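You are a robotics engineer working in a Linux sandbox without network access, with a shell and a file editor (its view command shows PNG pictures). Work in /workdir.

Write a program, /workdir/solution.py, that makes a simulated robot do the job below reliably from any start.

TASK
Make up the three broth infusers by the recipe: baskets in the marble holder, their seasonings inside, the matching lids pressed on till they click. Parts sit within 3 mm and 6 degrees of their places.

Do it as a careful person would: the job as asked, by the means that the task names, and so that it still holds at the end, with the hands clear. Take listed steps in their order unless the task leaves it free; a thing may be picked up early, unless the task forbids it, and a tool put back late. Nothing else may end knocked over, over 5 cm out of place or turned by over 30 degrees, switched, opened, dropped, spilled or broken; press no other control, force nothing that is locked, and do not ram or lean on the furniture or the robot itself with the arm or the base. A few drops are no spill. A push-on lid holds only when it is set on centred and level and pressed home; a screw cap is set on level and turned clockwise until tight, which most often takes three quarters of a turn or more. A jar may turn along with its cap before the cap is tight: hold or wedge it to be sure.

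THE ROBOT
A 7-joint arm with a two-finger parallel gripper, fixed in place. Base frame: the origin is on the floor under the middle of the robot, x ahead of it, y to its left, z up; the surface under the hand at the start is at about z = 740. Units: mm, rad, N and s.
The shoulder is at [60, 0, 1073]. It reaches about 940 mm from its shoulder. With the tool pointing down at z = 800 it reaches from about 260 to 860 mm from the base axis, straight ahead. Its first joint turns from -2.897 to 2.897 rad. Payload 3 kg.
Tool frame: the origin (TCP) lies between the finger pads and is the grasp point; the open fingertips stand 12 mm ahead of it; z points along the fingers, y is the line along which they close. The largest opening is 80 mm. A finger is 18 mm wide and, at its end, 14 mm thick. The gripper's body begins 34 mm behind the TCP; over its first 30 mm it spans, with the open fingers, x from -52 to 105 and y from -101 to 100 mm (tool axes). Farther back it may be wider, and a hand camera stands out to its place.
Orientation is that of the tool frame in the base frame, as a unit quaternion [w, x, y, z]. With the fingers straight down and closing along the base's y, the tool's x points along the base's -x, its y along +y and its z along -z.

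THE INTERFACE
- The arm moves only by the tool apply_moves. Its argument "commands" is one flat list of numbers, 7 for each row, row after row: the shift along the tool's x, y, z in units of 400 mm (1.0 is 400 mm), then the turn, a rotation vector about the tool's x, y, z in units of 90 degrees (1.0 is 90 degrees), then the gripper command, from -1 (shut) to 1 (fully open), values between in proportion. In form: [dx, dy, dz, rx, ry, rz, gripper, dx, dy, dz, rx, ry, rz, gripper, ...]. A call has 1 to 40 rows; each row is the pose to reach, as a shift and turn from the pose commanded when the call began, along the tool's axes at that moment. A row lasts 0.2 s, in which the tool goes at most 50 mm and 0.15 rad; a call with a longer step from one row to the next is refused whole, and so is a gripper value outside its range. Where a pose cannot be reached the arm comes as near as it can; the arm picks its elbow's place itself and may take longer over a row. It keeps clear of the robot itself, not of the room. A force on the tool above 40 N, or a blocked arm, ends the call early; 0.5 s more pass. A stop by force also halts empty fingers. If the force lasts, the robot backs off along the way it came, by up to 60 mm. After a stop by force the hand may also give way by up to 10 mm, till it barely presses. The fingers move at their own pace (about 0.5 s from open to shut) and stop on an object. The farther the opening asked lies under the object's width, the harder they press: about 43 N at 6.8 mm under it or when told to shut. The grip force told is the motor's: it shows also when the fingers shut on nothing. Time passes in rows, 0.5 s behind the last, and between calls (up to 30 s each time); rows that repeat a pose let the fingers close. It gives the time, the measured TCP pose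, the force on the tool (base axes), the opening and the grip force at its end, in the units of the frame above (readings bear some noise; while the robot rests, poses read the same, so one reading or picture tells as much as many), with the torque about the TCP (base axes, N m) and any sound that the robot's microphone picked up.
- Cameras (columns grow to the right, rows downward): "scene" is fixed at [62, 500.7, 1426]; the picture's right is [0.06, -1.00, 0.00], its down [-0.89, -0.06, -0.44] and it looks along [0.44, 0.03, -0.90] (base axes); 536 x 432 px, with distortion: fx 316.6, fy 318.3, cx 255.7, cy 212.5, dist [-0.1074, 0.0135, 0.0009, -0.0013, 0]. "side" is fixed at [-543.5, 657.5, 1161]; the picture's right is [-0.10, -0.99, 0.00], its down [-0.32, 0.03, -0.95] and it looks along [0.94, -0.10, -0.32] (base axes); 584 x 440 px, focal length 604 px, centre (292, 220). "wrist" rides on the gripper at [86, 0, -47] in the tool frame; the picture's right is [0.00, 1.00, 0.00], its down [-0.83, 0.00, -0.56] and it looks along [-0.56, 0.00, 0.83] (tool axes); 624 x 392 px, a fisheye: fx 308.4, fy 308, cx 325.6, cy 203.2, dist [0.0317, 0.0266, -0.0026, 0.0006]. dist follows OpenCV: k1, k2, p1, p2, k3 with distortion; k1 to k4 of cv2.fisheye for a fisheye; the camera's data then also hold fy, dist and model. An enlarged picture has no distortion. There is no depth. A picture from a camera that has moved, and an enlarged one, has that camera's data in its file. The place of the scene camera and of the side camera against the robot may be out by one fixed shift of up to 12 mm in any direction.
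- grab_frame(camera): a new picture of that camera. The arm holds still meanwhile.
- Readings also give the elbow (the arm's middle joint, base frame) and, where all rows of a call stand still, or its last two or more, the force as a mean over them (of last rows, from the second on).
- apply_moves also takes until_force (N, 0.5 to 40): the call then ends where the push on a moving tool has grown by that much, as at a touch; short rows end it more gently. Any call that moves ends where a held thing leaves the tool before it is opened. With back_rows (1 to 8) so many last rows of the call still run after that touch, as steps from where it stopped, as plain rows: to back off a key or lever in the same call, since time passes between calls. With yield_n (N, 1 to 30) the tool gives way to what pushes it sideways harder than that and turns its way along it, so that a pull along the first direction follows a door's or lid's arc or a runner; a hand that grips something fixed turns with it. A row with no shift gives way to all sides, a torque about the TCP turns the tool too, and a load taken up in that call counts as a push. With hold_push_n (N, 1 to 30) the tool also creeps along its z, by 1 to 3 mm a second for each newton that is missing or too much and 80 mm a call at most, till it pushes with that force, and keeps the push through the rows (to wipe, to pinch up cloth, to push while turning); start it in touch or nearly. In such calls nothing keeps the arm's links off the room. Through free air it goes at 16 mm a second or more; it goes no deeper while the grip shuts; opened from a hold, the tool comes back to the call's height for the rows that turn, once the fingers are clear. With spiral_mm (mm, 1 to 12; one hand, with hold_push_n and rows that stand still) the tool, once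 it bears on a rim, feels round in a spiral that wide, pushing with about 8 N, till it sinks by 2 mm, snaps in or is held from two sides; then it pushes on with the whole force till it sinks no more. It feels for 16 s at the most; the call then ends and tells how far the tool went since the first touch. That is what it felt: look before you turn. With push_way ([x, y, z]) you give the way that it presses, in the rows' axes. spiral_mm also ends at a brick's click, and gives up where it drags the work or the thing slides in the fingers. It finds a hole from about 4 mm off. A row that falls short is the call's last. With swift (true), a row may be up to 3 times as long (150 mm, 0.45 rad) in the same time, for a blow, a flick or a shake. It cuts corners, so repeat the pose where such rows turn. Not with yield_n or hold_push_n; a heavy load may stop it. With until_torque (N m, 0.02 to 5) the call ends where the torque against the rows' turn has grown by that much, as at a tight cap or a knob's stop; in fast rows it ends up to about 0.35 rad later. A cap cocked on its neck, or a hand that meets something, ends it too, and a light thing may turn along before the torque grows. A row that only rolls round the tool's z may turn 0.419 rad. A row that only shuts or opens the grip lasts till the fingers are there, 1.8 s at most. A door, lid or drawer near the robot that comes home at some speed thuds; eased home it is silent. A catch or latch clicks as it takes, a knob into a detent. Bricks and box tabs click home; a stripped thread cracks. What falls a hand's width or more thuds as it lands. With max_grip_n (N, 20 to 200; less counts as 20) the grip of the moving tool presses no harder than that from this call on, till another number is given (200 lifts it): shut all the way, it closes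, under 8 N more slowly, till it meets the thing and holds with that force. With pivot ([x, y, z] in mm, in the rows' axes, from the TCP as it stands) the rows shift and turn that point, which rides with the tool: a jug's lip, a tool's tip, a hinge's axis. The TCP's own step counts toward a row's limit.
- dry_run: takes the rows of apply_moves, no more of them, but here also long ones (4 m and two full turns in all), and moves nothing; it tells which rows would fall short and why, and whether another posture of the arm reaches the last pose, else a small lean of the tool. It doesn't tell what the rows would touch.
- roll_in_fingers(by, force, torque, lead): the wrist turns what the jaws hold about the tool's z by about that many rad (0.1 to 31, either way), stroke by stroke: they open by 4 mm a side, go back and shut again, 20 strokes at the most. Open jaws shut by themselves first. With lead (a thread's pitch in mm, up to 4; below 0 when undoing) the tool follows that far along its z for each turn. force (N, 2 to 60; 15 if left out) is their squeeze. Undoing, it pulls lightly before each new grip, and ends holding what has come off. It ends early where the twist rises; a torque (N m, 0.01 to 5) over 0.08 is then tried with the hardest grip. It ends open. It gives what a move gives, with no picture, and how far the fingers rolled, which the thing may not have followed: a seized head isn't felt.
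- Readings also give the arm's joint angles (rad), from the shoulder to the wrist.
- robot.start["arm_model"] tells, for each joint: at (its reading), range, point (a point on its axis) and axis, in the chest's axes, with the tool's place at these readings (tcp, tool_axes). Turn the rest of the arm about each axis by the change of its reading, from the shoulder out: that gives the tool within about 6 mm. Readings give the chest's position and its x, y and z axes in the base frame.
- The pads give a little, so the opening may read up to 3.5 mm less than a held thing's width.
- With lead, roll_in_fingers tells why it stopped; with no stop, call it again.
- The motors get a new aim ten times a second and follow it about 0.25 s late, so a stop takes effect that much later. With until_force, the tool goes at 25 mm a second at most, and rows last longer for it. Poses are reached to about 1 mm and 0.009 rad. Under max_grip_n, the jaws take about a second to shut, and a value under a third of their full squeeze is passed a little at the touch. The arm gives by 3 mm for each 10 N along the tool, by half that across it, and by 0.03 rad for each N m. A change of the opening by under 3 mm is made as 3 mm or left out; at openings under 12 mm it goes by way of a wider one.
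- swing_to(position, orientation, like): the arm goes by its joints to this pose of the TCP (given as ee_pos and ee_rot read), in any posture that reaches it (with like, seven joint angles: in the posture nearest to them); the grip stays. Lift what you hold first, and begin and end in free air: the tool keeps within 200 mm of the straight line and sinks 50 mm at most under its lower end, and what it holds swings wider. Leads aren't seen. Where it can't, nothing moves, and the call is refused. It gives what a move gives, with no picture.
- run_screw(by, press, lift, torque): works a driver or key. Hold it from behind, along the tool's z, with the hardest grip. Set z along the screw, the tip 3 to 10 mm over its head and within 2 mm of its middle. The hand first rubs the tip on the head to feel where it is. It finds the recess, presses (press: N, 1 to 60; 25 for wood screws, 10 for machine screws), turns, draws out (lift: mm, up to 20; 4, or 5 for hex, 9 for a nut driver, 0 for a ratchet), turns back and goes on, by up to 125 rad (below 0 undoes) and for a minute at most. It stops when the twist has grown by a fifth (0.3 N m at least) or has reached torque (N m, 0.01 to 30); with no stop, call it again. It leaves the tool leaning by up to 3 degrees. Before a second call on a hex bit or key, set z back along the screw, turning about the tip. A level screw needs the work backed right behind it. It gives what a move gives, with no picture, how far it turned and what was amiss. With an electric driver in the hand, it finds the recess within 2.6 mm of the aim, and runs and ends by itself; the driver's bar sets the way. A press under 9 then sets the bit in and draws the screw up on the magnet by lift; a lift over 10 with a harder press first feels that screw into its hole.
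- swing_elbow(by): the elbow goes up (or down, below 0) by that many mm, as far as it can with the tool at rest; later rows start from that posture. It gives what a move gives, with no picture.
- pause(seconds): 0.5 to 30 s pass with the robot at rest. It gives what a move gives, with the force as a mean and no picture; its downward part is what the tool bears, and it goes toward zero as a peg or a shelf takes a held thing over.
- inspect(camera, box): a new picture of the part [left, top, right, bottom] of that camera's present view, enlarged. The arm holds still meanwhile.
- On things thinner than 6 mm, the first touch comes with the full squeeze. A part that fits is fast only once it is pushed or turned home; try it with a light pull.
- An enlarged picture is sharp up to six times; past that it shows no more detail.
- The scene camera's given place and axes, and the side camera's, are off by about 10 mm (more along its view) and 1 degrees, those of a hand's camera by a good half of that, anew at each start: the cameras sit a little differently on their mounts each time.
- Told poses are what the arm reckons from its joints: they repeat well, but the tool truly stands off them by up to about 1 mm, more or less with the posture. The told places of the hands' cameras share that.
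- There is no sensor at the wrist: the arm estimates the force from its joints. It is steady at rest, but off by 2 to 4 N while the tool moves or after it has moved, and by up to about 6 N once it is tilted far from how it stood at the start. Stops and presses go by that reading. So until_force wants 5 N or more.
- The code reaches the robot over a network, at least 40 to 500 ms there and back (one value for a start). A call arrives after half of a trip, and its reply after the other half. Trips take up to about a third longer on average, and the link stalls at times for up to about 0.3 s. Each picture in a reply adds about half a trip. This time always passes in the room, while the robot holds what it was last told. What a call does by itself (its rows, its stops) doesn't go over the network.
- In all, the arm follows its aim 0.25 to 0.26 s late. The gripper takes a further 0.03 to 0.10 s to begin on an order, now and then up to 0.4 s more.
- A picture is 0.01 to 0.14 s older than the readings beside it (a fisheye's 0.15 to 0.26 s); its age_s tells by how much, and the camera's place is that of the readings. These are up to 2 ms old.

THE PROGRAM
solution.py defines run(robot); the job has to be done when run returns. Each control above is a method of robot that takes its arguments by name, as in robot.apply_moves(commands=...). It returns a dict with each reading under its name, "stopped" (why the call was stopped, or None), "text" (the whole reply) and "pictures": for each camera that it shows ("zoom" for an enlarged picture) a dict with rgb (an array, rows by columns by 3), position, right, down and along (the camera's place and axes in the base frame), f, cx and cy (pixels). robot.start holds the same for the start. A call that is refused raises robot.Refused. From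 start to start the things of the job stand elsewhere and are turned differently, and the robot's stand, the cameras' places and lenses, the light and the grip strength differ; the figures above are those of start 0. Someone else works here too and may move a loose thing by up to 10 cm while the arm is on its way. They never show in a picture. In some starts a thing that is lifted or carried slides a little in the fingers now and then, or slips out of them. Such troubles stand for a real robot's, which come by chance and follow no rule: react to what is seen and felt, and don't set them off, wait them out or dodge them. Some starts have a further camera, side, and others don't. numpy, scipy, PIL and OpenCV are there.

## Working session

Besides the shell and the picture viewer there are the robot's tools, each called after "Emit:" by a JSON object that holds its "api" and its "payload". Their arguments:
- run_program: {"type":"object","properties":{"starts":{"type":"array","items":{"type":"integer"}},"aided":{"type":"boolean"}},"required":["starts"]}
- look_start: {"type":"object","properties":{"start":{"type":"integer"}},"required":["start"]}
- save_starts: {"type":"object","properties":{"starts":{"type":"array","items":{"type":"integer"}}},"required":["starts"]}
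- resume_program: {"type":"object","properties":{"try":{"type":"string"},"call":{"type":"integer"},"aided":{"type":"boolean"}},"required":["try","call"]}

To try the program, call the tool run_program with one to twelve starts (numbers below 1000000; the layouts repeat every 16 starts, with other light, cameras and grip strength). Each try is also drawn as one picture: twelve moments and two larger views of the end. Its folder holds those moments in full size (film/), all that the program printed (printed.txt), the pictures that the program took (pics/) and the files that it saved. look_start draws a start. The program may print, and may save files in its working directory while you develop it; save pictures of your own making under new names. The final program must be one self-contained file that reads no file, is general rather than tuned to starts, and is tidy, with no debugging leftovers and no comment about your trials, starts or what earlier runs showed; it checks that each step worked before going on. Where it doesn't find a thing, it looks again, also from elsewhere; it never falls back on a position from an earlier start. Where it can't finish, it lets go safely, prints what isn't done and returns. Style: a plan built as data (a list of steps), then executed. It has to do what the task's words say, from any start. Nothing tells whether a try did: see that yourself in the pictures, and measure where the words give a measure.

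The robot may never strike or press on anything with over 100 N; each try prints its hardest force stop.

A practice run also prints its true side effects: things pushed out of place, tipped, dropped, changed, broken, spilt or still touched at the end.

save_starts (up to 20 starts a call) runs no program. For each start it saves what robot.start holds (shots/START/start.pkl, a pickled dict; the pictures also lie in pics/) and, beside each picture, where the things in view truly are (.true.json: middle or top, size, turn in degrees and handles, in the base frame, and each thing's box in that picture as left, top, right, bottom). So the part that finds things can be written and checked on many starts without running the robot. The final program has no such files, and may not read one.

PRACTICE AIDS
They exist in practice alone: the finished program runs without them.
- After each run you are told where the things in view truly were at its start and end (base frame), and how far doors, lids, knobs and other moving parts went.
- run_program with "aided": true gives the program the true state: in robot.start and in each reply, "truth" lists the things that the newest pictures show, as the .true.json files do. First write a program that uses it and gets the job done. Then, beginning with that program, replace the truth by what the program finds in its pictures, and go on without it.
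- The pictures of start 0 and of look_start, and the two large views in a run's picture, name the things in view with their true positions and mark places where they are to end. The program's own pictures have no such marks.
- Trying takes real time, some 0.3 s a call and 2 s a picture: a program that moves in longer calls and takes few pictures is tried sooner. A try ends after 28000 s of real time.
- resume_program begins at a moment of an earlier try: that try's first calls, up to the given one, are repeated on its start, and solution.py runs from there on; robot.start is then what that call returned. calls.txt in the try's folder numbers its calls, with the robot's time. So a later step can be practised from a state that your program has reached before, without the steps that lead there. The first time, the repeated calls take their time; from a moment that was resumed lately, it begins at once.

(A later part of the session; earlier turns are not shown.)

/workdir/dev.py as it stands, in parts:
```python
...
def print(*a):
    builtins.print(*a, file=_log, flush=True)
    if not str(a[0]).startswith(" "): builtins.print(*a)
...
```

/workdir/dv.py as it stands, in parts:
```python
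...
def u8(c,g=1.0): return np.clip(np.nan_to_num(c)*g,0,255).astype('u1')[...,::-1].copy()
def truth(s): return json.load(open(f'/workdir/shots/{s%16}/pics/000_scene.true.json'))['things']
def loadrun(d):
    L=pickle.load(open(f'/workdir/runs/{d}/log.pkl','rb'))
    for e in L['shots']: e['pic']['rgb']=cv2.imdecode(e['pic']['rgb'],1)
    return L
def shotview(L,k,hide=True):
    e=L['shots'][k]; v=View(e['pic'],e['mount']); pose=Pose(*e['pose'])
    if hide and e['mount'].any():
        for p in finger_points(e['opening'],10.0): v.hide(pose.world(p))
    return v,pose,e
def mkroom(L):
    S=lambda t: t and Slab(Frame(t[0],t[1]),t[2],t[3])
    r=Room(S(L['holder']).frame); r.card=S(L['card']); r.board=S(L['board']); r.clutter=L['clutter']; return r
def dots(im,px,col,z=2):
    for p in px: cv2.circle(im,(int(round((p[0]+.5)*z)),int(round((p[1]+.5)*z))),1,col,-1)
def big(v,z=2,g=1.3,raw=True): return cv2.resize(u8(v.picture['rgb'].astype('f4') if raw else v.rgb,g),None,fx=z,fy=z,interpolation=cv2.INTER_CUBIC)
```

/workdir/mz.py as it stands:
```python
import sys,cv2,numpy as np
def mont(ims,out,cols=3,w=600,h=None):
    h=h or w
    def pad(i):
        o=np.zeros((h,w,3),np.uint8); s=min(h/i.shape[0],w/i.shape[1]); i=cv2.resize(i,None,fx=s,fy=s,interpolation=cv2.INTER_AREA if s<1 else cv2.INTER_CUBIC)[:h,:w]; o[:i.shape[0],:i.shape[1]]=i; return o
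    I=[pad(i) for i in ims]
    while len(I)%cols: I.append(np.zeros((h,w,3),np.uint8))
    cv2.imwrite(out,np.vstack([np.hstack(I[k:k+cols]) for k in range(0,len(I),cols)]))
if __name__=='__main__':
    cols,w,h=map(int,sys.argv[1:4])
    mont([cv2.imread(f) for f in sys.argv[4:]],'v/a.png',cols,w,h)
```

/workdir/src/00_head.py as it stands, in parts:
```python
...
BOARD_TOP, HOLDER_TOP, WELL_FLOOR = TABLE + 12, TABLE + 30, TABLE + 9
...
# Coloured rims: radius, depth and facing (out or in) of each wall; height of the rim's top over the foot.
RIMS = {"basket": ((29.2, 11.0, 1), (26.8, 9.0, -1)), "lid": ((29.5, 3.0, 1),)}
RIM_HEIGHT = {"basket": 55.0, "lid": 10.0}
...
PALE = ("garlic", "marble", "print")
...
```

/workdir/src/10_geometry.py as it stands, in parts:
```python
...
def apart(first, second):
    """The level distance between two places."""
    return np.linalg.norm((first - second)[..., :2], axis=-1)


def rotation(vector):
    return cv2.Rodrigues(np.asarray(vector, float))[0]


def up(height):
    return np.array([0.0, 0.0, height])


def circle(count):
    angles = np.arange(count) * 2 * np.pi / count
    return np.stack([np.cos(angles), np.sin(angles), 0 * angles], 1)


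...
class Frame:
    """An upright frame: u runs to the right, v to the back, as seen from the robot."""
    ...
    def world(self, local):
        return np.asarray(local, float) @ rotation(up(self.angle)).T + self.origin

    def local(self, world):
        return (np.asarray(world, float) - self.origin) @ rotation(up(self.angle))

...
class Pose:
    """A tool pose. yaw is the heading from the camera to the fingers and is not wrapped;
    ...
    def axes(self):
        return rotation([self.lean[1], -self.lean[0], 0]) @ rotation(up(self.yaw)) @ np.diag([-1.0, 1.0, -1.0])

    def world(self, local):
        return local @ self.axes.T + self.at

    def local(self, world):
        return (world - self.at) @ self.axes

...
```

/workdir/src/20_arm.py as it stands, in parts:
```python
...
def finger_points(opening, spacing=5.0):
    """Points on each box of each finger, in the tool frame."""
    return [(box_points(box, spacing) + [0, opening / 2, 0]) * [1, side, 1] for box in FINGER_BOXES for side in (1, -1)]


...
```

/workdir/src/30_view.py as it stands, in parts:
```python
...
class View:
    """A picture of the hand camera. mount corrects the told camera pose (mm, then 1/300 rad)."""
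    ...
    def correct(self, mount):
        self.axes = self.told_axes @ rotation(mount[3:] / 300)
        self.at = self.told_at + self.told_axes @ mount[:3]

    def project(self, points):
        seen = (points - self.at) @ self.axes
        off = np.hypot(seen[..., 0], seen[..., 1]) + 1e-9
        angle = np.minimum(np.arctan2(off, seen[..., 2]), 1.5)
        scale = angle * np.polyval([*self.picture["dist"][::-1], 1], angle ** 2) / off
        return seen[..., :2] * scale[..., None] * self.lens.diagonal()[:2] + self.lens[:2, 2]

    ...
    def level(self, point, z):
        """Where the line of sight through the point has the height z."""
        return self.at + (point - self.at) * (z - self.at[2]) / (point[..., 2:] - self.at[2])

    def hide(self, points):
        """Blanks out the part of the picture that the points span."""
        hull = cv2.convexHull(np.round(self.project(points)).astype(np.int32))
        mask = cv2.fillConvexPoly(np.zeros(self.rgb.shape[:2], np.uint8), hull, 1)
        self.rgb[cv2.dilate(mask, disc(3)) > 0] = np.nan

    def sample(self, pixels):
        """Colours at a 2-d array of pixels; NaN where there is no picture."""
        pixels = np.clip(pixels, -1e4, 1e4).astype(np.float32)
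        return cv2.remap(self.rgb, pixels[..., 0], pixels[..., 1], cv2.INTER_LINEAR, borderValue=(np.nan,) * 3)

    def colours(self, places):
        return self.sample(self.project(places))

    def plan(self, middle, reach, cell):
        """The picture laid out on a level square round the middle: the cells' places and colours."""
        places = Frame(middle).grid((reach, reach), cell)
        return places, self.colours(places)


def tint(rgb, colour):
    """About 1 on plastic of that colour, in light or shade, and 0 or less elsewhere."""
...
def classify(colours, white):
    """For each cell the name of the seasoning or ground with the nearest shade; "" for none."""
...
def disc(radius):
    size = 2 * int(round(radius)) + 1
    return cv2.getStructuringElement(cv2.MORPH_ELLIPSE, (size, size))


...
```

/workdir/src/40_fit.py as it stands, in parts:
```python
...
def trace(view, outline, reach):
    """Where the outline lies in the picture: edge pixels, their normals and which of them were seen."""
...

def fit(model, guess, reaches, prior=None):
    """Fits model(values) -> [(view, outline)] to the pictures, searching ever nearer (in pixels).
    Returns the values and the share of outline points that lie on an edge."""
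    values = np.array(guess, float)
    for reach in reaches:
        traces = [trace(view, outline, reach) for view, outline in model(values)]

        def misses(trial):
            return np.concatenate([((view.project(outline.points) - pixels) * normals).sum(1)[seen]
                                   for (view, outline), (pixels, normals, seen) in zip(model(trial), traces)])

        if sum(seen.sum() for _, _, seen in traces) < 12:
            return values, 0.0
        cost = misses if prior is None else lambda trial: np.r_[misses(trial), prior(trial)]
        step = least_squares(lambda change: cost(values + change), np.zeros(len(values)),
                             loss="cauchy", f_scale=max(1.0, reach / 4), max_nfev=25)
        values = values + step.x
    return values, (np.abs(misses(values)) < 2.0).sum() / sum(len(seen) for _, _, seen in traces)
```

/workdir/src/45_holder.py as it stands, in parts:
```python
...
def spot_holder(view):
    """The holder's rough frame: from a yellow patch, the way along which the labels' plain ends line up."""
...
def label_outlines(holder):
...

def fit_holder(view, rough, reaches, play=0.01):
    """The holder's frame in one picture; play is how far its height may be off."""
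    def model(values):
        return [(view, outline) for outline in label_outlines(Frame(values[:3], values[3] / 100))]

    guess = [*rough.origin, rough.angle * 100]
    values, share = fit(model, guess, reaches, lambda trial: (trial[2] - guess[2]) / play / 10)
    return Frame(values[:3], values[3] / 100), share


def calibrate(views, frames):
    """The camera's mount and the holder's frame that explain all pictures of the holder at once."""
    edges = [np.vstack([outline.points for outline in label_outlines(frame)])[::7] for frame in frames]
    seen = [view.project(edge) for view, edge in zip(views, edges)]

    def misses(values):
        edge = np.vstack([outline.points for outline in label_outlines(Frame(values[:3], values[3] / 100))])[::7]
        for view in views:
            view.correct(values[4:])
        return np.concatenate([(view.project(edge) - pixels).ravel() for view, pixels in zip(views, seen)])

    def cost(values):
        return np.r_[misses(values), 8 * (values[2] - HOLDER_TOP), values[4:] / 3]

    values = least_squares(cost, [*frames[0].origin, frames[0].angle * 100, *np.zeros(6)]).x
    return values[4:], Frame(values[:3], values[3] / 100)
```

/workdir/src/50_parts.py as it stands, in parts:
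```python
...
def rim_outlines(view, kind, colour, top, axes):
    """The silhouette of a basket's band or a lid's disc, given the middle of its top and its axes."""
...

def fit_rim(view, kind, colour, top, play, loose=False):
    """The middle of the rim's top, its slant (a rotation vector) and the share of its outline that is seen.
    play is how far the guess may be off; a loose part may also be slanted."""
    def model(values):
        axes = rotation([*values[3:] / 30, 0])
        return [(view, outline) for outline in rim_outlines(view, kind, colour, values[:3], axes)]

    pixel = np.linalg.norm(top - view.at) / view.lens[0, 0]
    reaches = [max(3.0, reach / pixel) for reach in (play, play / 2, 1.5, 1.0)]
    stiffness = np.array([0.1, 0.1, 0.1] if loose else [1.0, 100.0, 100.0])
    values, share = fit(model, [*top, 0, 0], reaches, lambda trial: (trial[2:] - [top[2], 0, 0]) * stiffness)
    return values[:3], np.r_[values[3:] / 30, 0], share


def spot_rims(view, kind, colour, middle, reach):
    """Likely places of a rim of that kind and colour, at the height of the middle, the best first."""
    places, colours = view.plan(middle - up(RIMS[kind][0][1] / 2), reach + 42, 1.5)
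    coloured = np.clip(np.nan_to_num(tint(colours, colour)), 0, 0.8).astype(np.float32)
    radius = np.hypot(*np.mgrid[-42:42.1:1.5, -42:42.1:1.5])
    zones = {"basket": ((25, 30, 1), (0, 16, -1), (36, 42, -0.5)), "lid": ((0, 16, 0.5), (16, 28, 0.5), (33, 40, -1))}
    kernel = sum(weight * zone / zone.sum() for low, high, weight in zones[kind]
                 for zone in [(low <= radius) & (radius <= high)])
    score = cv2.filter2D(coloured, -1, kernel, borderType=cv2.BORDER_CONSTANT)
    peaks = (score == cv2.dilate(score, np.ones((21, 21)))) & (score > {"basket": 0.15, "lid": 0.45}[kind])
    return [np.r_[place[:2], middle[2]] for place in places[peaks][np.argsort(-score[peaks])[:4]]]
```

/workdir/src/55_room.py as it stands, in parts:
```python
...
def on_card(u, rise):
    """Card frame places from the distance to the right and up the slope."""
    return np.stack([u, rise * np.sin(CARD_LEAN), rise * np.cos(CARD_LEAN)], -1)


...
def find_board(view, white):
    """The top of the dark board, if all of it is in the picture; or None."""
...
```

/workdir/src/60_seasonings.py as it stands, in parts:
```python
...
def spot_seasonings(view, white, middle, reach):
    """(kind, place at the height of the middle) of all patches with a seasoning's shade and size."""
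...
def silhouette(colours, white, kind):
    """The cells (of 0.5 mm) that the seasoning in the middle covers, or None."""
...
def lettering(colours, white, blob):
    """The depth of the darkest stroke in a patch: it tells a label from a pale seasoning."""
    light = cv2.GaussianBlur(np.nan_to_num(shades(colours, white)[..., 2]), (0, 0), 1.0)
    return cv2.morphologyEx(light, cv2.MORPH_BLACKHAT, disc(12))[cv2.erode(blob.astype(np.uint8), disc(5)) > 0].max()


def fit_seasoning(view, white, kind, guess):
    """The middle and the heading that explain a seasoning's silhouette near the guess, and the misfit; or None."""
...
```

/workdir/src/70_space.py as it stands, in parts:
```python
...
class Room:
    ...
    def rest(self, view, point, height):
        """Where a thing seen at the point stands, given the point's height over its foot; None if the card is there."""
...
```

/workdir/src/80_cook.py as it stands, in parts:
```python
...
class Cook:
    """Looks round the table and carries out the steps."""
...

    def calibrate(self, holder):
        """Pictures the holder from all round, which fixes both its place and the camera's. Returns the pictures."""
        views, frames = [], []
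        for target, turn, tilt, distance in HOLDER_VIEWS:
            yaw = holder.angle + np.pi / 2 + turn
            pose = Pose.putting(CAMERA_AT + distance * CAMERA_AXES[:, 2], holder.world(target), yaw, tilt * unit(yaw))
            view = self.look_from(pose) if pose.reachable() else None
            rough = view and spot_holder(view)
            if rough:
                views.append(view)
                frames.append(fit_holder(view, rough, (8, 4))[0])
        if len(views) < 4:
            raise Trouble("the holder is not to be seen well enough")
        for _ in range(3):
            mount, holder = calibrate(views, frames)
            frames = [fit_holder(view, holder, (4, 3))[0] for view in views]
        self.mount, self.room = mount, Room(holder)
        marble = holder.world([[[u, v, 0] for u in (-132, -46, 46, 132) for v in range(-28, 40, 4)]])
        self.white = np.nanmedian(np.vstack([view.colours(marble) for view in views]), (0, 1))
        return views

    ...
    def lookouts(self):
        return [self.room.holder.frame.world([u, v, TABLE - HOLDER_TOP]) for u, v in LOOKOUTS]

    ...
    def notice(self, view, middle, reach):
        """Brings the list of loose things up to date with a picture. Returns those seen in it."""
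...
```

View /workdir/v/a.png

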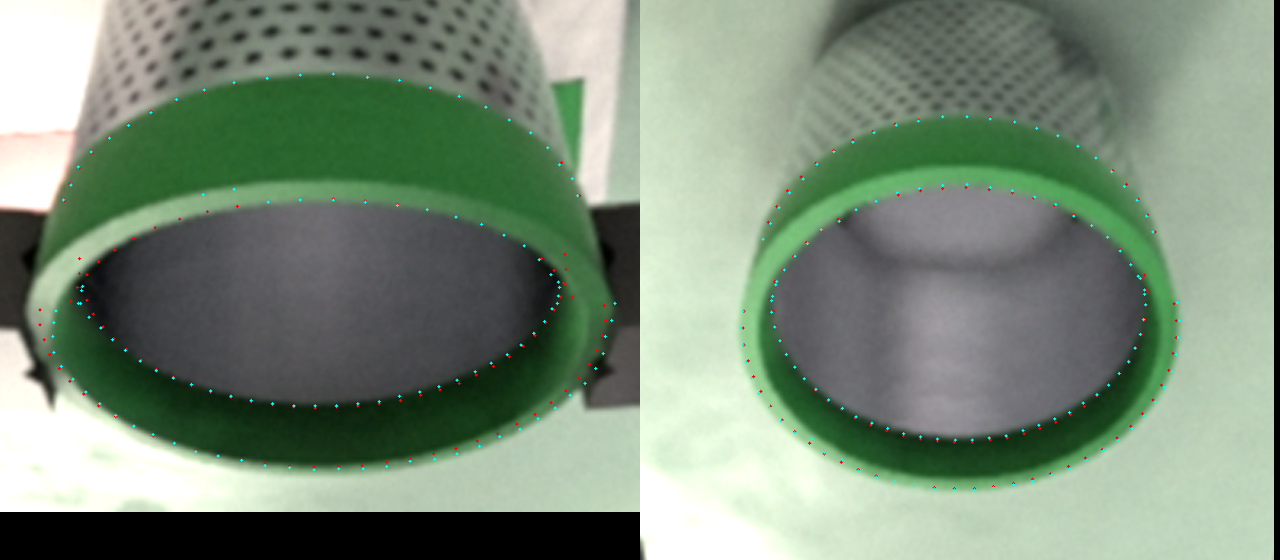

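```bash
cd /workdir && python - <<'E'
p='src/40_fit.py'; s=open(p).read()
i=s.index('def fit(model')
s=s[:i]+'''def fit(model, guess, play, reaches):
    """Fits model(values) -> outlines to a picture, searching ever nearer (in pixels). play is how far each
    guess may be off. Returns the values and the share of the outline points in view that lie on an edge."""
    view, _ = model(guess)
    change = np.zeros(len(guess))
    for reach in reaches:
        traces = [trace(view, outline, reach) for outline in model(guess + change * play)[1]]
        if sum(seen.sum() for _, _, seen in traces) < 12:
            return guess, 0.0

        def misses(trial):
            return np.concatenate([((view.project(outline.points) - pixels) * normals).sum(1)[seen]
                                   for outline, (pixels, normals, seen) in zip(model(guess + trial * play)[1], traces)])

        def cost(trial):
            scale = max(1.0, reach / 4)
            off = misses(trial) / scale
            return np.r_[np.sign(off) * np.sqrt(np.log1p(off ** 2)), 2 * trial]

        change = least_squares(cost, change, max_nfev=25).x
    return guess + change * play, (np.abs(misses(change)) < 2.0).sum() / sum(len(seen) for _, _, seen in traces)


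'''
s=s.replace('''def fit(model, guess, play, reaches):
    """Fits model(values) -> outlines to a picture, searching ever nearer (in pixels). play is how far each
    guess may be off. Returns the values and the share of the outline points in view that lie on an edge."""
    view, _ = model(guess)
''','''def fit(view, model, guess, play, reaches):
    """Fits model(values) -> outlines to a picture, searching ever nearer (in pixels). play is how far each
    guess may be off. Returns the values and the share of outline points that lie on an edge."""
''').replace('play)[1]','play)')
open(p,'w').write(s)

p='src/45_holder.py'; s=open(p).read()
i=s.index('def fit_holder'); j=s.index('def calibrate')
s=s[:i]+'''def fit_holder(view, rough, reaches):
    """The holder's frame in one picture."""
    values, _ = fit(view, lambda values: label_outlines(Frame(values[:3], values[3])),
                    np.r_[rough.origin, rough.angle], np.array([20.0, 20.0, HEIGHT_PLAY, 0.2]), reaches)
    return Frame(values[:3], values[3])


'''.replace('HEIGHT_PLAY','20.0')+s[j:]
open(p,'w').write(s)
p='src/80_cook.py'; s=open(p).read()
s=s.replace('fit_holder(view, rough, (8, 4))[0]','fit_holder(view, rough, (8, 4))').replace('fit_holder(view, holder, (4, 3))[0]','fit_holder(view, holder, (4, 3))')
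open(p,'w').write(s)

p='src/50_parts.py'; s=open(p).read()
i=s.index('def fit_rim'); j=s.index('def spot_rims')
s=s[:i]+'''def fit_rim(view, kind, colour, top, play, rise=6.0, hinge=np.zeros(3)):
    """The middle of the rim's top, its slant and the share of its outline that is seen. The guess may be
    off by play sideways and by rise in height, and the part may be slanted about the hinge."""
    def model(values):
        return rim_outlines(view, kind, colour, values[:3], rotation(values[3] * hinge))

    pixel = np.linalg.norm(top - view.at) / view.lens[0, 0]
    reaches = [max(3.0, reach / pixel) for reach in (play, play / 2, 1.5, 1.0)]
    values, share = fit(view, model, np.r_[top, 0], np.array([2 * play, 2 * play, rise, 0.1]), reaches)
    return values[:3], values[3] * hinge, share


'''+s[j:]
open(p,'w').write(s)
E
cat > t21.py <<'E'
from dv import *
import dv
L=loadrun('009_start0')
inh=(17,21,25,29,33); hov=(16,20,24,28,32)
V={k:shotview(L,k,hide=False) for k in inh+hov}
g={k:V[k][1].at+up(2.5) for k in inh}; g.update({k:np.r_[V[k][1].at[:2],795] for k in hov})
for k,(v,pose,e) in V.items():
    def model(x):
        dv.RIMS['basket']=((x[0],x[1],1),(x[2],x[3],-1))
        return rim_outlines(v,'basket','green',g[k]+[x[4],x[5],0],np.eye(3))
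    x,sh=fit(v,model,np.array([29.2,12,26.3,7.3,0,0]),np.full(6,10.),(10,6,4,3))
    print(k,x[:4],(np.r_[x[4:],0]@pose.axes)[:2],round(sh,2))
E
python t21.py
```

```text
17 [28.68 12.2  25.91  7.35] [ 1.6  -0.21] 0.78
21 [28.54 12.22 25.8   6.89] [ 0.86 -0.42] 0.76
25 [28.33 11.93 25.53  6.77] [ 3.07 -0.64] 0.77
29 [28.28 12.19 25.5   6.76] [ 1.34 -0.39] 0.77
33 [28.33 12.14 25.66  6.8 ] [ 1.43 -0.46] 0.76
16 [29.52 11.88 26.58  7.68] [ 0.82 -0.74] 0.99
20 [29.28 10.4  25.99  6.44] [ 2.77 -0.27] 1.0
24 [29.45 10.9  26.19  6.8 ] [ 2.44 -0.41] 0.99
28 [29.43 10.4  25.99  6.47] [ 1.73 -1.12] 0.99
32 [29.4  10.64 26.11  6.64] [ 2.65 -0.21] 1.0
```

```bash
cd /workdir && cat > t22.py <<'E'
from dv import *
import dv
L=loadrun('009_start0'); room=mkroom(L); H=room.holder.frame
inh=(17,21,25,29,33); hov=(16,20,24,28,32)
V={k:shotview(L,k,hide=False) for k in inh+hov+tuple(range(1,8))}
m0=L['shots'][17]['mount']
for k in V: V[k][0].correct(m0)
# grip poses from log
import re
G=[]
for l in open('runs/009_start0/log.txt'):
    if 'max_grip_n' in l: G.append(np.array([float(a) for a in re.search(r'\[([^\]]*)\] err',l).group(1).split()]))
G=np.array(G)
def outl(x):
    dv.RIMS['basket']=((x[0],x[1],1),(x[2],x[3],-1)); out=[]
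    for k in V: V[k][0].correct(m0+x[4:10])
    Hh=Frame(H.origin+x[10:13],H.angle+x[13]/100)
    for k in range(1,8): out+=[(V[k][0],o) for o in label_outlines(Hh)]
    for i,(a,b) in enumerate(zip(hov,inh)):
        p=np.r_[G[i][:2]+x[14+2*i:16+2*i],795+x[24]]
        out+=[(V[a][0],o) for o in rim_outlines(V[a][0],'basket','green',p,np.eye(3))]
        pose=V[b][1]; gp=Pose(G[i],V[a][1].yaw,V[a][1].lean); q=gp.local(p); q[1]=0
        out+=[(V[b][0],o) for o in rim_outlines(V[b][0],'basket','green',pose.world(q),np.eye(3))]
    return out
x=np.r_[29.2,11.5,26.1,7,np.zeros(21)]
for reach in (8,4,3):
    T=[trace(v,o,reach) for v,o in outl(x)]
    def ms(x): return [((v.project(o.points)-p)*n).sum(1)[s] for (v,o),(p,n,s) in zip(outl(x),T)]
    def c(x):
        r=np.concatenate(ms(x)); return np.r_[np.sign(r)*np.sqrt(np.log1p(r**2)),(x[12]-x[24])*30]
    x=least_squares(c,x,max_nfev=20).x
print('dims',x[:4],'dm',x[4:10],'holder',x[10:14],'z',x[24]); print([(np.r_[x[14+2*i:16+2*i],0]@V[a][1].axes)[:2] for i,a in enumerate(hov)]); print(G[0][:2]+x[14:16])
print(np.array([np.median(np.abs(m)) for m in ms(x) if len(m)]))
E
python t22.py
```

```text
dims [29.29 11.74 26.36  7.61] dm [ 0.52  2.81  1.14  3.07 -0.57 -0.27] holder [ 0.29 -0.06 -0.8   0.05] z -0.8229129294604022
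[array([-1.79,  0.3 ]), array([-2.11,  0.22]), array([-1.09, -0.02]), array([-2.27, -0.26]), array([-1.99,  0.72])]
[410.16 409.87]
[0.91 0.29 0.46 0.9  0.41 0.26 0.86 0.35 0.44 0.92 0.4  0.35 0.79 0.37 0.25 0.84 0.36 0.24 0.71 0.36 0.18 0.66 0.42 0.9  0.42 0.41 0.42 0.98 0.2  0.55 0.54 0.9  0.36
 0.43 0.44 0.98 0.5  0.53 0.37 1.04 0.27]
```

```bash
cd /workdir && cat > src/40_fit.py <<'E'
# ---------------------------------------------------------------- fitting outlines

@dataclass
class Outline:
    """Points on the edge of a coloured patch, with the directions out of the patch and along its edge."""
    points: np.ndarray
    outward: np.ndarray
    along: np.ndarray
    colour: str


@dataclass
class Trace:
    """Where an outline lies in a picture: edge pixels, their normals and which of them were seen."""
    view: View
    pixels: np.ndarray
    normals: np.ndarray
    seen: np.ndarray

    @classmethod
    def near(cls, view, outline, reach):
        pixels = view.project(outline.points)
        normals = (view.project(outline.points + 0.1 * outline.along) - pixels)[:, ::-1] * [1, -1]
        side = np.sign(((view.project(outline.points + 0.1 * outline.outward) - pixels) * normals).sum(1))
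        normals *= (side / (np.linalg.norm(normals, axis=1) + 1e-9))[:, None]
        steps = np.arange(-reach - 2, reach + 2.01, 0.5)
        profile = tint(view.sample(pixels[:, None] + normals[:, None] * steps[:, None]), outline.colour)
        fall = np.nan_to_num(-gaussian_filter1d(np.clip(profile, 0, 0.45), 2.0, axis=1, order=1, mode="nearest"))
        peak = np.clip(fall.argmax(1), 1, len(steps) - 2)
        before, at, after = (fall[np.arange(len(peak)), peak + k] for k in (-1, 0, 1))
        offset = steps[peak] + 0.25 * np.clip((before - after) / (before - 2 * at + after - 1e-9), -2, 2)
        return cls(view, pixels + normals * offset[:, None], normals, at > 0.03)

    def misses(self, outline):
        """How many pixels the outline lies outside the edge."""
        return ((self.view.project(outline.points) - self.pixels) * self.normals).sum(1)[self.seen]


def softened(misses):
    """Misses for a least squares fit in which those well over 1 count little."""
    return np.sign(misses) * np.sqrt(np.log1p(misses ** 2))


def fit(view, model, guess, play, reaches):
    """Fits model(values) -> outlines to a picture, searching ever nearer (in pixels). play is how far each
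    guess may be off. Returns the values and the share of outline points that lie on an edge."""
    def misses(trial):
        return np.concatenate([trace.misses(outline) for trace, outline in zip(traces, model(guess + trial * play))])

    change = np.zeros(len(guess))
    for reach in reaches:
        traces = [Trace.near(view, outline, reach) for outline in model(guess + change * play)]
        if sum(trace.seen.sum() for trace in traces) < 12:
            return guess, 0.0
        change = least_squares(lambda trial: np.r_[softened(misses(trial) / max(1.0, reach / 4)), 2 * trial],
                               change, max_nfev=25).x
    return guess + change * play, (np.abs(misses(change)) < 2.0).sum() / sum(len(trace.seen) for trace in traces)


E
python - <<'E'
p='src/45_holder.py'; s=open(p).read()
j=s.index('def calibrate')
s=s[:j]+'''def calibrate(views, frames):
    """The camera's mount and the holder's frame that explain all pictures at once, given its frame in each.
    The last three values are how far each colour bleeds over its edge."""
    traces = [[Trace.near(view, outline, 3) for outline in label_outlines(frame)] for view, frame in zip(views, frames)]

    def cost(values, scale):
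        outlines = label_outlines(Frame(values[:3], values[3] / 100))
        for view in views:
            view.correct(values[4:10])
        misses = [trace.misses(outline) + bleed for row in traces for trace, outline, bleed in zip(row, outlines, values[10:])]
        return np.r_[softened(np.concatenate(misses) / scale) * scale, 8 * (values[2] - HOLDER_TOP), values[4:] / 5]

    values = np.r_[frames[0].origin, frames[0].angle * 100, np.zeros(9)]
    for scale in (30.0, 1.0):
        values = least_squares(cost, values, args=(scale,), max_nfev=30).x
    calibrate.last = values, cost(values, 1.0)
    return values[4:10], Frame(values[:3], values[3] / 100)


'''
open(p,'w').write(s)
p='src/00_head.py'; s=open(p).read()
s=s.replace('((29.2, 11.0, 1), (26.8, 9.0, -1))','((29.2, 11.7, 1), (26.3, 7.3, -1))')
open(p,'w').write(s)
E
cat > t23.py <<'E'
from dv import *
import dv,time
L=loadrun('009_start0')
views=[View(L['shots'][k]['pic'],np.zeros(6)) for k in range(1,8)]
frames=[fit_holder(v,spot_holder(v),(8,4)) for v in views]
for _ in range(2):
    t=time.time(); m,H=calibrate(views,frames); frames=[fit_holder(v,H,(4,3)) for v in views]; print(calibrate.last[0],calibrate.last[1].std(),time.time()-t)
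print(L['shots'][17]['mount'],L['holder'][:2])
ims=[]
for k in (17,16):
  for mm in (L['shots'][17]['mount'],m):
    v,pose,e=shotview(L,k,False); v.correct(mm); im=big(v,6,2.0); o=e['opening']/2
    pts=np.array([[x,s*y,z] for s in (1,-1) for x,y,z in [(9,o,12),(9,o,-6),(-9,o,-6),(9,o+14,12),(9,o+8,12),(9,o+8,-6)]])
    px=v.project(pose.world(pts))
    for p in px: cv2.circle(im,tuple(((p+.5)*6).round().astype(int)),3,(0,0,255),-1)
    for c in (px[:6].mean(0),px[6:].mean(0)):
        c=(c*6).astype(int); ims.append(im[c[1]-230:c[1]+230,c[0]-230:c[0]+230])
mont(ims,'v/a.png',4,400)
E
python t23.py
```

```text
[434.84 591.27 770.02 -78.35  -1.22  -1.26  -7.11  -3.37   0.63   0.63   0.85   0.36  -0.35] 0.2178157310555698 0.29387712478637695
[434.84 591.27 770.02 -78.35  -1.22  -1.26  -7.11  -3.38   0.63   0.63   0.85   0.36  -0.35] 0.2159725643951176 0.2851696014404297
[-1.87 -2.71 -7.88 -4.75  1.3   0.77] (array([434.67, 591.33, 770.  ]), np.float64(-0.783430448504511))
```

View /workdir/v/a.png

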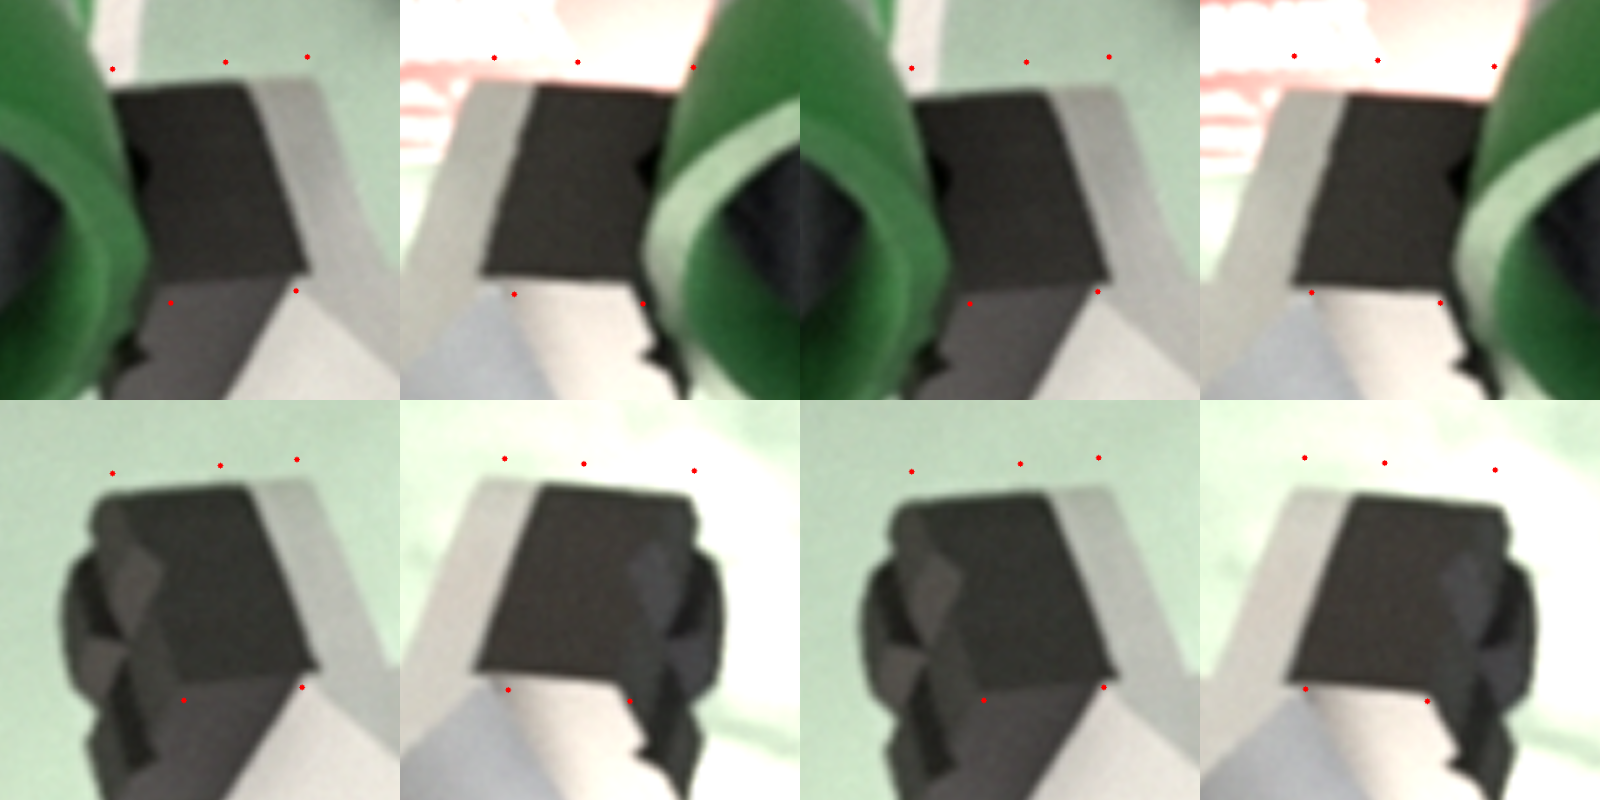

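```bash
cd /workdir && sed -i '/calibrate.last/d' src/45_holder.py && cat >> t23.py <<'E'
E
cat > t21.py <<'E'
from dv import *
L=loadrun('009_start0'); m=np.array([-1.22,-1.26,-7.11,-3.38,.63,.63])
inh=(17,21,25,29,33); hov=(16,20,24,28,32)
for k in hov+inh:
    v,pose,e=shotview(L,k,False); v.correct(m)
    g=pose.at+up(2.5) if k in inh else np.r_[pose.at[:2],795]
    top,sl,sh=fit_rim(v,'basket','green',g,6.0,hinge=pose.axes[:,1]); print(k,top,(top-g)@pose.axes,(v.level(top,g[2])-g)@pose.axes,np.degrees(sl@pose.axes[:,1]).round(1),round(sh,2))
# survey
class R: start=dict(ee_pos=np.array([300,300,1000.]),ee_rot=[0,0,1,0],opening=80)
c=Cook(R); c.room=mkroom(L); c.white=L['shots'][17]['white']
for k,lo in zip(range(8,16),c.lookouts()):
    v,pose,e=shotview(L,k); seen=c.notice(v,lo,260); print(k,len(c.room.loose),[(t.kind,t.colour) for t in seen] , find_board(v,c.white) is not None)
E
python t21.py
```

```text
16 [411.52 410.77 795.07] [ 0.22 -0.42 -0.07] [ 0.16 -0.42  0.  ] -0.6 0.99
20 [413.2  414.78 794.36] [0.79 0.12 0.64] [ 1.4   0.11 -0.  ] -0.4 0.96
24 [420.58 412.88 794.91] [ 1.2  -0.02  0.09] [ 1.28 -0.02  0.01] -0.3 0.98
28 [423.78 410.91 794.37] [-0.12 -0.73  0.63] [ 0.47 -0.73  0.01] -0.6 0.98
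32 [428.92 409.03 794.54] [1.   0.2  0.46] [1.43 0.19 0.01] -0.5 0.98
17 [498.74 525.12 839.03] [-1.22  0.17  1.27] [ 1.04  0.13 -0.  ] -0.1 0.76
21 [497.47 525.39 839.34] [-1.76  0.09  0.96] [-0.03  0.06 -0.  ] -0.3 0.72
25 [498.55 526.15 839.45] [-0.45 -0.11  1.45] [ 2.08 -0.14  0.01] -0.2 0.74
29 [497.97 525.18 839.79] [-1.97  0.16  1.3 ] [0.36 0.12 0.  ] -0.2 0.74
33 [497.39 526.09 839.21] [-1.94  0.06  1.39] [0.54 0.02 0.  ] -0.4 0.74
8 3 [('basket', 'green'), ('lid', 'green'), ('lid', 'red')] False
9 7 [('lid', 'green'), ('basket', 'red'), ('lid', 'red'), ('basket', 'yellow'), ('shallot', ''), ('spring onion', '')] False
10 16 [('mushroom', ''), ('lemongrass', ''), ('cube', ''), ('cube', ''), ('cube', ''), ('lime', ''), ('shallot', ''), ('ginger', ''), ('carrot', ''), ('spring onion', ''), ('chilli', '')] True
11 16 [('basket', 'green'), ('lid', 'green'), ('lid', 'red'), ('ginger', ''), ('cube', ''), ('lemongrass', ''), ('spring onion', ''), ('mushroom', ''), ('chilli', ''), ('lime', '')] False
12 16 [('lid', 'green'), ('lid', 'red'), ('basket', 'yellow')] False
13 16 [('lid', 'green')] False
14 16 [('lemongrass', ''), ('cube', ''), ('mushroom', ''), ('cube', ''), ('ginger', ''), ('shallot', ''), ('cube', ''), ('chilli', ''), ('carrot', ''), ('lime', '')] False
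15 17 [('lemongrass', ''), ('mushroom', ''), ('cube', ''), ('cube', ''), ('cube', ''), ('spring onion', ''), ('ginger', ''), ('shallot', ''), ('carrot', ''), ('chilli', ''), ('lime', ''), ('garlic', '')] True
```

```bash
cd /workdir && cat > t24.py <<'E'
from dv import *
import sys
L=loadrun(sys.argv[1]); ks=list(map(int,sys.argv[2:]))
ims=[]
for k in ks:
    im=u8(L['shots'][k]['pic']['rgb'].astype('f4'),1.3); cv2.putText(im,str(k),(5,20),0,.7,(0,255,255),2); ims.append(im)
mont(ims,'v/a.png',2 if len(ks)<7 else 3,624 if len(ks)<7 else 500,392 if len(ks)<7 else 314)
E
python t24.py 009_start0 8 9 10 15
```

```text
(no output)
```

View /workdir/v/a.png

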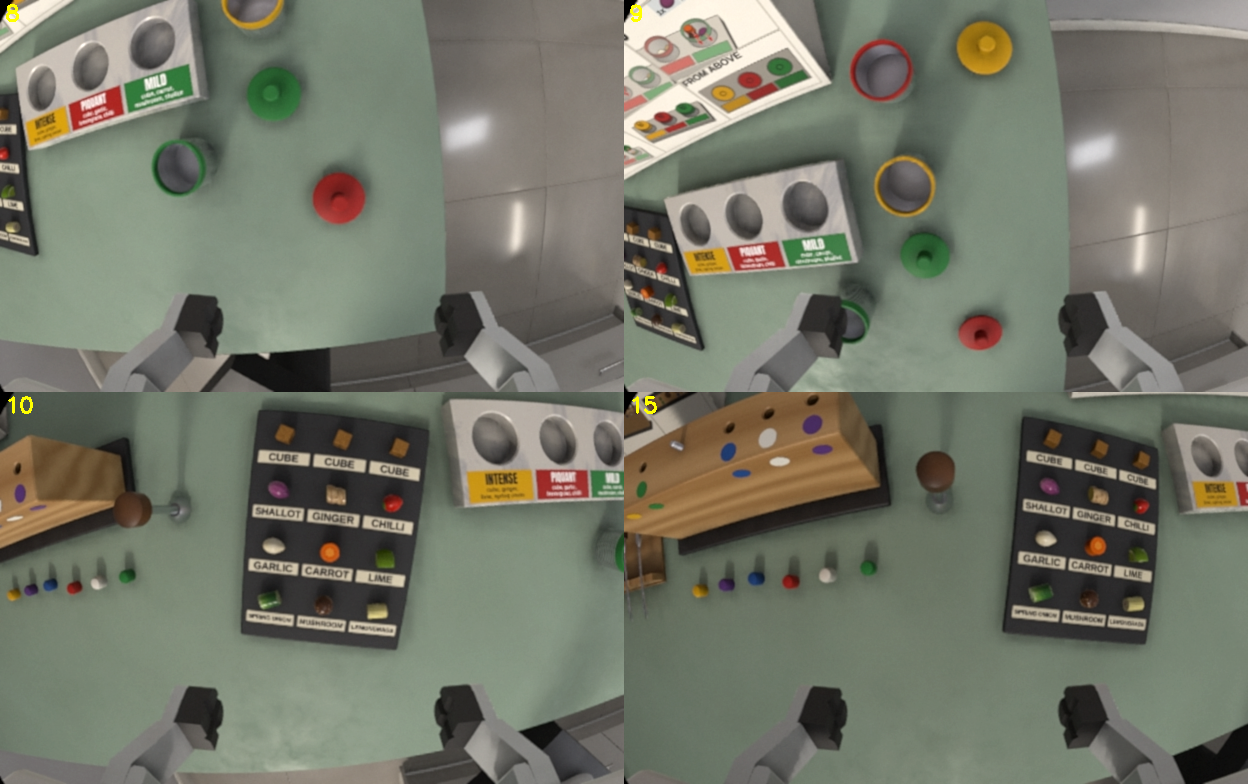

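```bash
cd /workdir && cat > t21.py <<'E'
from dv import *
L=loadrun('009_start0'); room=mkroom(L); white=L['shots'][17]['white']
print(L['card'],room.holder.frame.local(L['card'][0]))
v,pose,e=shotview(L,9); lo=room.holder.frame.world([270,60,-30])
for g in spot_rims(v,'lid','yellow',np.r_[lo[:2],750],260): print(g,room.rest(v,g,10),fit_rim(v,'lid','yellow',g,5.))
for kind,g in spot_seasonings(v,white,np.r_[lo[:2],760],260): print(kind,g,v.project(g),room.rest(v,g,8),fit_seasoning(v,white,kind,g))
im=big(v); dots(im,v.project(room.card.frame.world(on_card(*np.meshgrid(np.linspace(-420,0,22),np.linspace(0,305,16))).reshape(-1,3))),(0,0,255))
v,pose,e=shotview(L,10); lo=room.holder.frame.world([-290,-70,-30])
for kind,g in spot_seasonings(v,white,np.r_[lo[:2],760],260):
    if kind=='garlic':
        pl,c=v.plan(g,24,.5); b=silhouette(c,white,kind); print(kind,g,fit_seasoning(v,white,kind,g),b is not None and (b.sum(),lettering(c,white,b)))
cv2.imwrite('v/a.png',im)
E
python t21.py
```

```text
(array([629.06, 580.77, 740.  ]), np.float64(-0.6773456625488539), (-420.0, 0), (0, np.float64(152.49999999999997))) [145.18 129.7  -30.  ]
[759.3 466.8 750. ] [759.3 466.8 750. ] (array([756.47, 465.76, 762.09]), array([0., 0., 0.]), np.float64(1.0))
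spring onion [413.89 396.84 760.  ] [237.29 312.51] [404.47 394.97 748.  ] None
spring onion [479.07 473.21 760.  ] [210.93 243.29] [489.61 471.8  778.  ] None
spring onion [438.32 514.83 760.  ] [169.47 247.49] [451.11 511.13 778.  ] None
spring onion [613.32 646.57 760.  ] [153.19  65.09] None None
chilli [412.08 535.67 760.  ] [148.96 252.52] [426.31 530.83 778.  ] None
chilli [579.51 673.39 760.  ] [123.61  78.98] None None
carrot [546.15 699.58 760.  ] [97.59 92.39] None None
shallot [462.8 265.3 760. ] [340.27 338.59] [455.18 258.6  748.  ] (array([460.95, 265.56, 760.  ]), np.float64(1.2566370614359172), np.float64(1.889429283837118))
garlic [115.48 625.75 760.  ] None False
garlic [171.6  646.36 760.  ] None (np.int64(2989), np.float32(0.6785157))
garlic [ 82.77 681.18 760.  ] None False
garlic [156.21 672.59 760.  ] None False
garlic [216.5  685.95 760.  ] None (np.int64(1266), np.float32(0.4756807))
garlic [139.85 700.28 760.  ] None False
garlic [273.15 705.12 760.  ] None (np.int64(2742), np.float32(0.6063873))
garlic [ 50.41 736.17 760.  ] None False
garlic [126.11 723.53 760.  ] None False
garlic [190.74 729.46 760.  ] None (np.int64(1011), np.float32(0.64916265))
garlic [257.58 731.2  760.  ] None False
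garlic [110.61 748.7  760.  ] None (np.int64(720), np.float32(0.2819373))
garlic [176.64 753.05 760.  ] None False
garlic [243.04 756.03 760.  ] None False
garlic [ 94.17 776.6  760.  ] None (np.int64(2822), np.float32(0.70202863))
garlic [123.   775.31 760.  ] None (np.int64(1772), np.float32(0.28890574))
garlic [152.21 794.61 760.  ] None (np.int64(1022), np.float32(0.23606175))
garlic [227.95 781.53 760.  ] None False
garlic [212.51 807.19 760.  ] None False
garlic [196.73 834.01 760.  ] None (np.int64(2916), np.float32(0.67380285))
```

View /workdir/v/a.png

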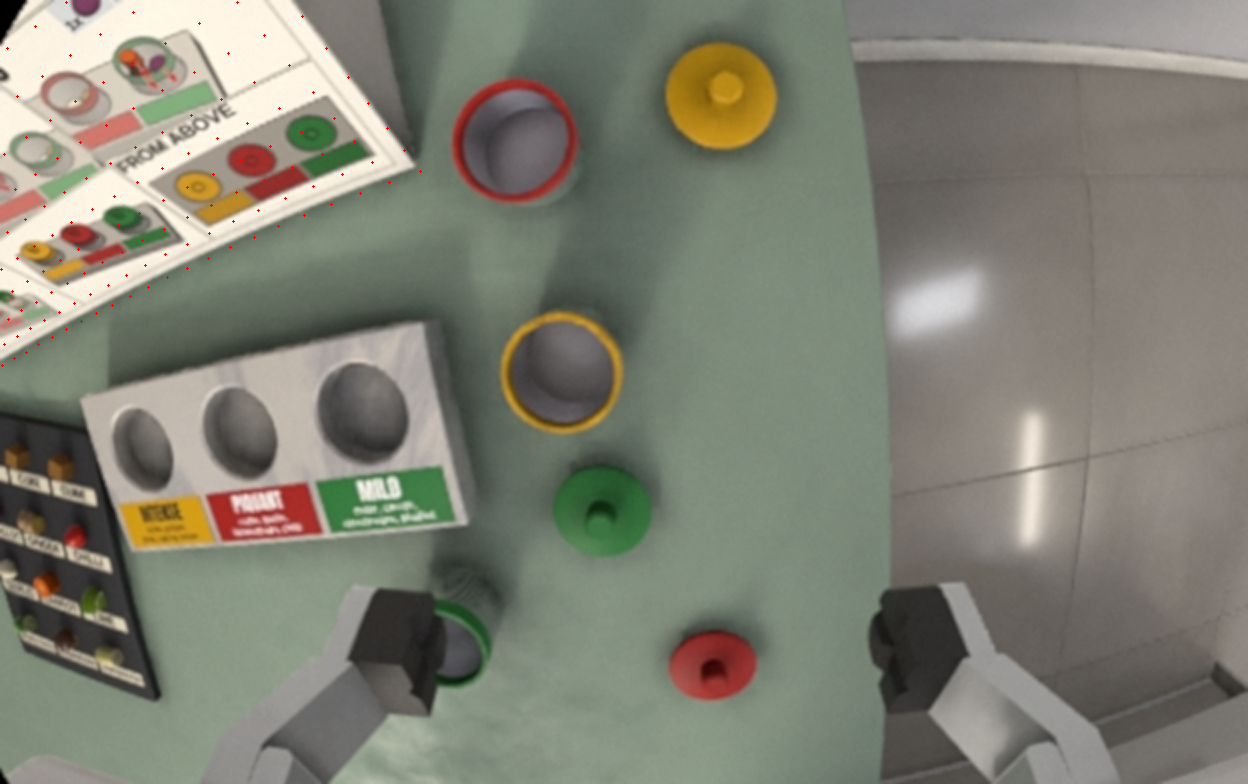

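```bash
cd /workdir && cat t13.py | head -30; python - <<'E'
import pickle
L=pickle.load(open('/workdir/runs/006_start9/log.pkl','rb')); print(type(L), L.keys() if isinstance(L,dict) else [ (type(x), x.keys() if isinstance(x,dict) else '') for x in L[:3]], len(L))
C=pickle.load(open('/workdir/cal6.pkl','rb')); print(C[9] if 9 in C else C.keys())
E
```

```text
from dv import *
import time
cal=pickle.load(open('cal6.pkl','rb')); ims=[]
for s in (2,3,4,6,9,10):
    L={e['tag']:e for e in pickle.load(open(f'runs/006_start{s}/log.pkl','rb'))}; m,o,a=cal[s]; H=Frame(o,a)
    V={t:View(e['pic'],m) for t,e in L.items() if 'dist' in e['pic']}
    for t,v in V.items():
        for P in finger_points(80): v.hide(Pose(*L[t]['aim']).world(P))
    w=np.median([np.nanmedian(V[t+'f'].colours(H.world([[[u,v,0] for u in (-132,-46,46,132) for v in range(-28,40,4)]])),(0,1)) for t in ('c0','c1','c2','c3','c4','c5')],0)
    t=time.time(); C=find_card([V[k] for k in ('s1','c1f','c2f','c4f','c5f')],H); print(s,'card',H.local(C.frame.origin),round(np.degrees(C.frame.angle-H.angle),1),round(time.time()-t,1))
    for tag in ('bd','bn'):
        B=find_board(V[tag],w); print('  board',tag,B and (H.local(B.frame.origin),round(np.degrees(wrap(B.frame.angle-H.angle)),1),np.array([B.u[1],B.v[1]])*2))
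    for tag in ('bd','bn'):
        v=V[tag]
        v.hide(C.frame.world(on_card(*np.meshgrid(np.linspace(-425,5,20),np.linspace(-5,305,20)))).reshape(-1,3))
        v.hide(H.world(box_points((HOLDER_U,HOLDER_V,(-30,0)),20))); v.hide(B.frame.world(box_points((B.u,B.v,(-12,0)),20)))
    t=time.time(); K=find_clutter(V['bd'],w,B.frame.origin,260)
    im=np.zeros((260,300,3),'u1'); 
    for p in H.local(K): cv2.circle(im,(int((p[0]+600)/2),int((200-p[1])/2)),1,(0,int((p[2]+30)*1.6),255),-1)
    cv2.polylines(im,[((H.local(B.frame.world([[B.u[i],B.v[j],0] for i,j in ((0,0),(0,1),(1,1),(1,0))]))[:,:2]*[1,-1]+[600,200])/2).astype('i4')],True,(255,255,255))
    ims+=[im]
mont(ims,'v/a.png',6,300,260)
<class 'list'> [(<class 'dict'>, dict_keys(['tag', 'pic', 'reply', 'aim'])), (<class 'dict'>, dict_keys(['tag', 'pic', 'reply', 'aim'])), (<class 'dict'>, dict_keys(['tag', 'pic', 'reply', 'aim']))] 23
(array([-4.08541281, -4.03485081, 18.10138616,  2.34098527, -1.31690477,
       -1.74901786]), array([436.18687549, 590.73747123, 770.04487545]), np.float64(-0.794279053784785))
```

```bash
cd /workdir && cat >> dv.py <<'E'
def old_board_views():
    cal=pickle.load(open('/workdir/cal6.pkl','rb'))
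    for s in (2,3,4,6,9,10):
        L={e['tag']:e for e in pickle.load(open(f'/workdir/runs/006_start{s}/log.pkl','rb'))}; m,o,a=cal[s]; H=Frame(o,a)
        V={t:View(e['pic'],m) for t,e in L.items() if 'dist' in e['pic']}
        for t,v in V.items():
            for P in finger_points(80): v.hide(Pose(*L[t]['aim']).world(P))
        w=np.median([np.nanmedian(V[t+'f'].colours(H.world([[[u,v,0] for u in (-132,-46,46,132) for v in range(-28,40,4)]])),(0,1)) for t in ('c0','c1','c2','c3','c4','c5')],0)
        for tag in ('bd','bn'): yield s,tag,V[tag],w,H
def garlic(s): return np.array([t['centre'] for t in truth(s) if 'clove' in t['name']][0])
E
cat > t25.py <<'E'
from dv import *
L=loadrun('009_start0'); room=mkroom(L); white=L['shots'][17]['white']
S=list(old_board_views())+[(0,k,shotview(L,k)[0],white,room.holder.frame) for k in (10,14,15)]
ims=[];neg=[]
for s,tag,v,w,H in S:
    G=garlic(s); got=False
    for kind,g in spot_seasonings(v,w,np.r_[H.world([-290,-70,0])[:2],760],260):
        if kind!='garlic': continue
        pl,c=v.plan(g,24,.5); b=silhouette(c,w,kind)
        if b is None: continue
        names=classify(cv2.GaussianBlur(c,(0,0),1.0),w); u=b.astype('u1')
        ring=(cv2.dilate(u,disc(12))>0)&~(cv2.dilate(u,disc(5))>0)
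        f=(int(b.sum()),round(float(lettering(c,w,b)),2),round(np.isin(names[ring],PALE).mean(),2))
        im=u8(c,1.2); im[b&~(cv2.erode(u,disc(1))>0)]=(0,0,255)
        if apart(g,G)<8: print(s,tag,f); got=True; ims.append(im)
        elif f[1]<.45: neg.append((f,im))
    if not got: print(s,tag,'missed')
print(sorted([n[0] for n in neg],key=lambda f:f[2])[:25])
mont(ims+[n[1] for n in sorted(neg,key=lambda n:n[0][2])][:17],'v/a.png',8,150)
E
python t25.py
```

```text
2 bd (1523, 0.02, np.float64(0.03))
2 bn (1730, 0.01, np.float64(0.0))
3 bd (1513, 0.06, np.float64(0.09))
3 bn (1748, 0.02, np.float64(0.0))
4 bd (1589, 0.09, np.float64(0.06))
4 bn (1781, 0.02, np.float64(0.0))
6 bd (1628, 0.02, np.float64(0.08))
6 bn (1761, 0.0, np.float64(0.0))
9 bd (1587, 0.2, np.float64(0.12))
9 bn (1640, 0.03, np.float64(0.0))
10 bd (1701, 0.15, np.float64(0.18))
10 bn (1668, 0.04, np.float64(0.0))
0 10 (1772, 0.29, np.float64(0.15))
0 14 missed
0 15 (1736, 0.17, np.float64(0.04))
[(689, 0.37, np.float64(0.0)), (726, 0.38, np.float64(0.0)), (765, 0.35, np.float64(0.0)), (871, 0.23, np.float64(0.0)), (828, 0.33, np.float64(0.0)), (641, 0.39, np.float64(0.0)), (723, 0.15, np.float64(0.0)), (1026, 0.03, np.float64(0.0)), (835, 0.43, np.float64(0.01)), (810, 0.17, np.float64(0.02)), (840, 0.3, np.float64(0.02)), (1503, 0.09, np.float64(0.03)), (923, 0.24, np.float64(0.07)), (1022, 0.24, np.float64(0.08)), (1073, 0.36, np.float64(0.22)), (735, 0.13, np.float64(0.24)), (1461, 0.26, np.float64(0.25)), (926, 0.12, np.float64(0.27)), (720, 0.28, np.float64(0.32)), (660, 0.26, np.float64(0.38)), (847, 0.31, np.float64(0.42)), (846, 0.13, np.float64(0.42)), (864, 0.4, np.float64(0.43)), (1301, 0.43, np.float64(0.45))]
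```

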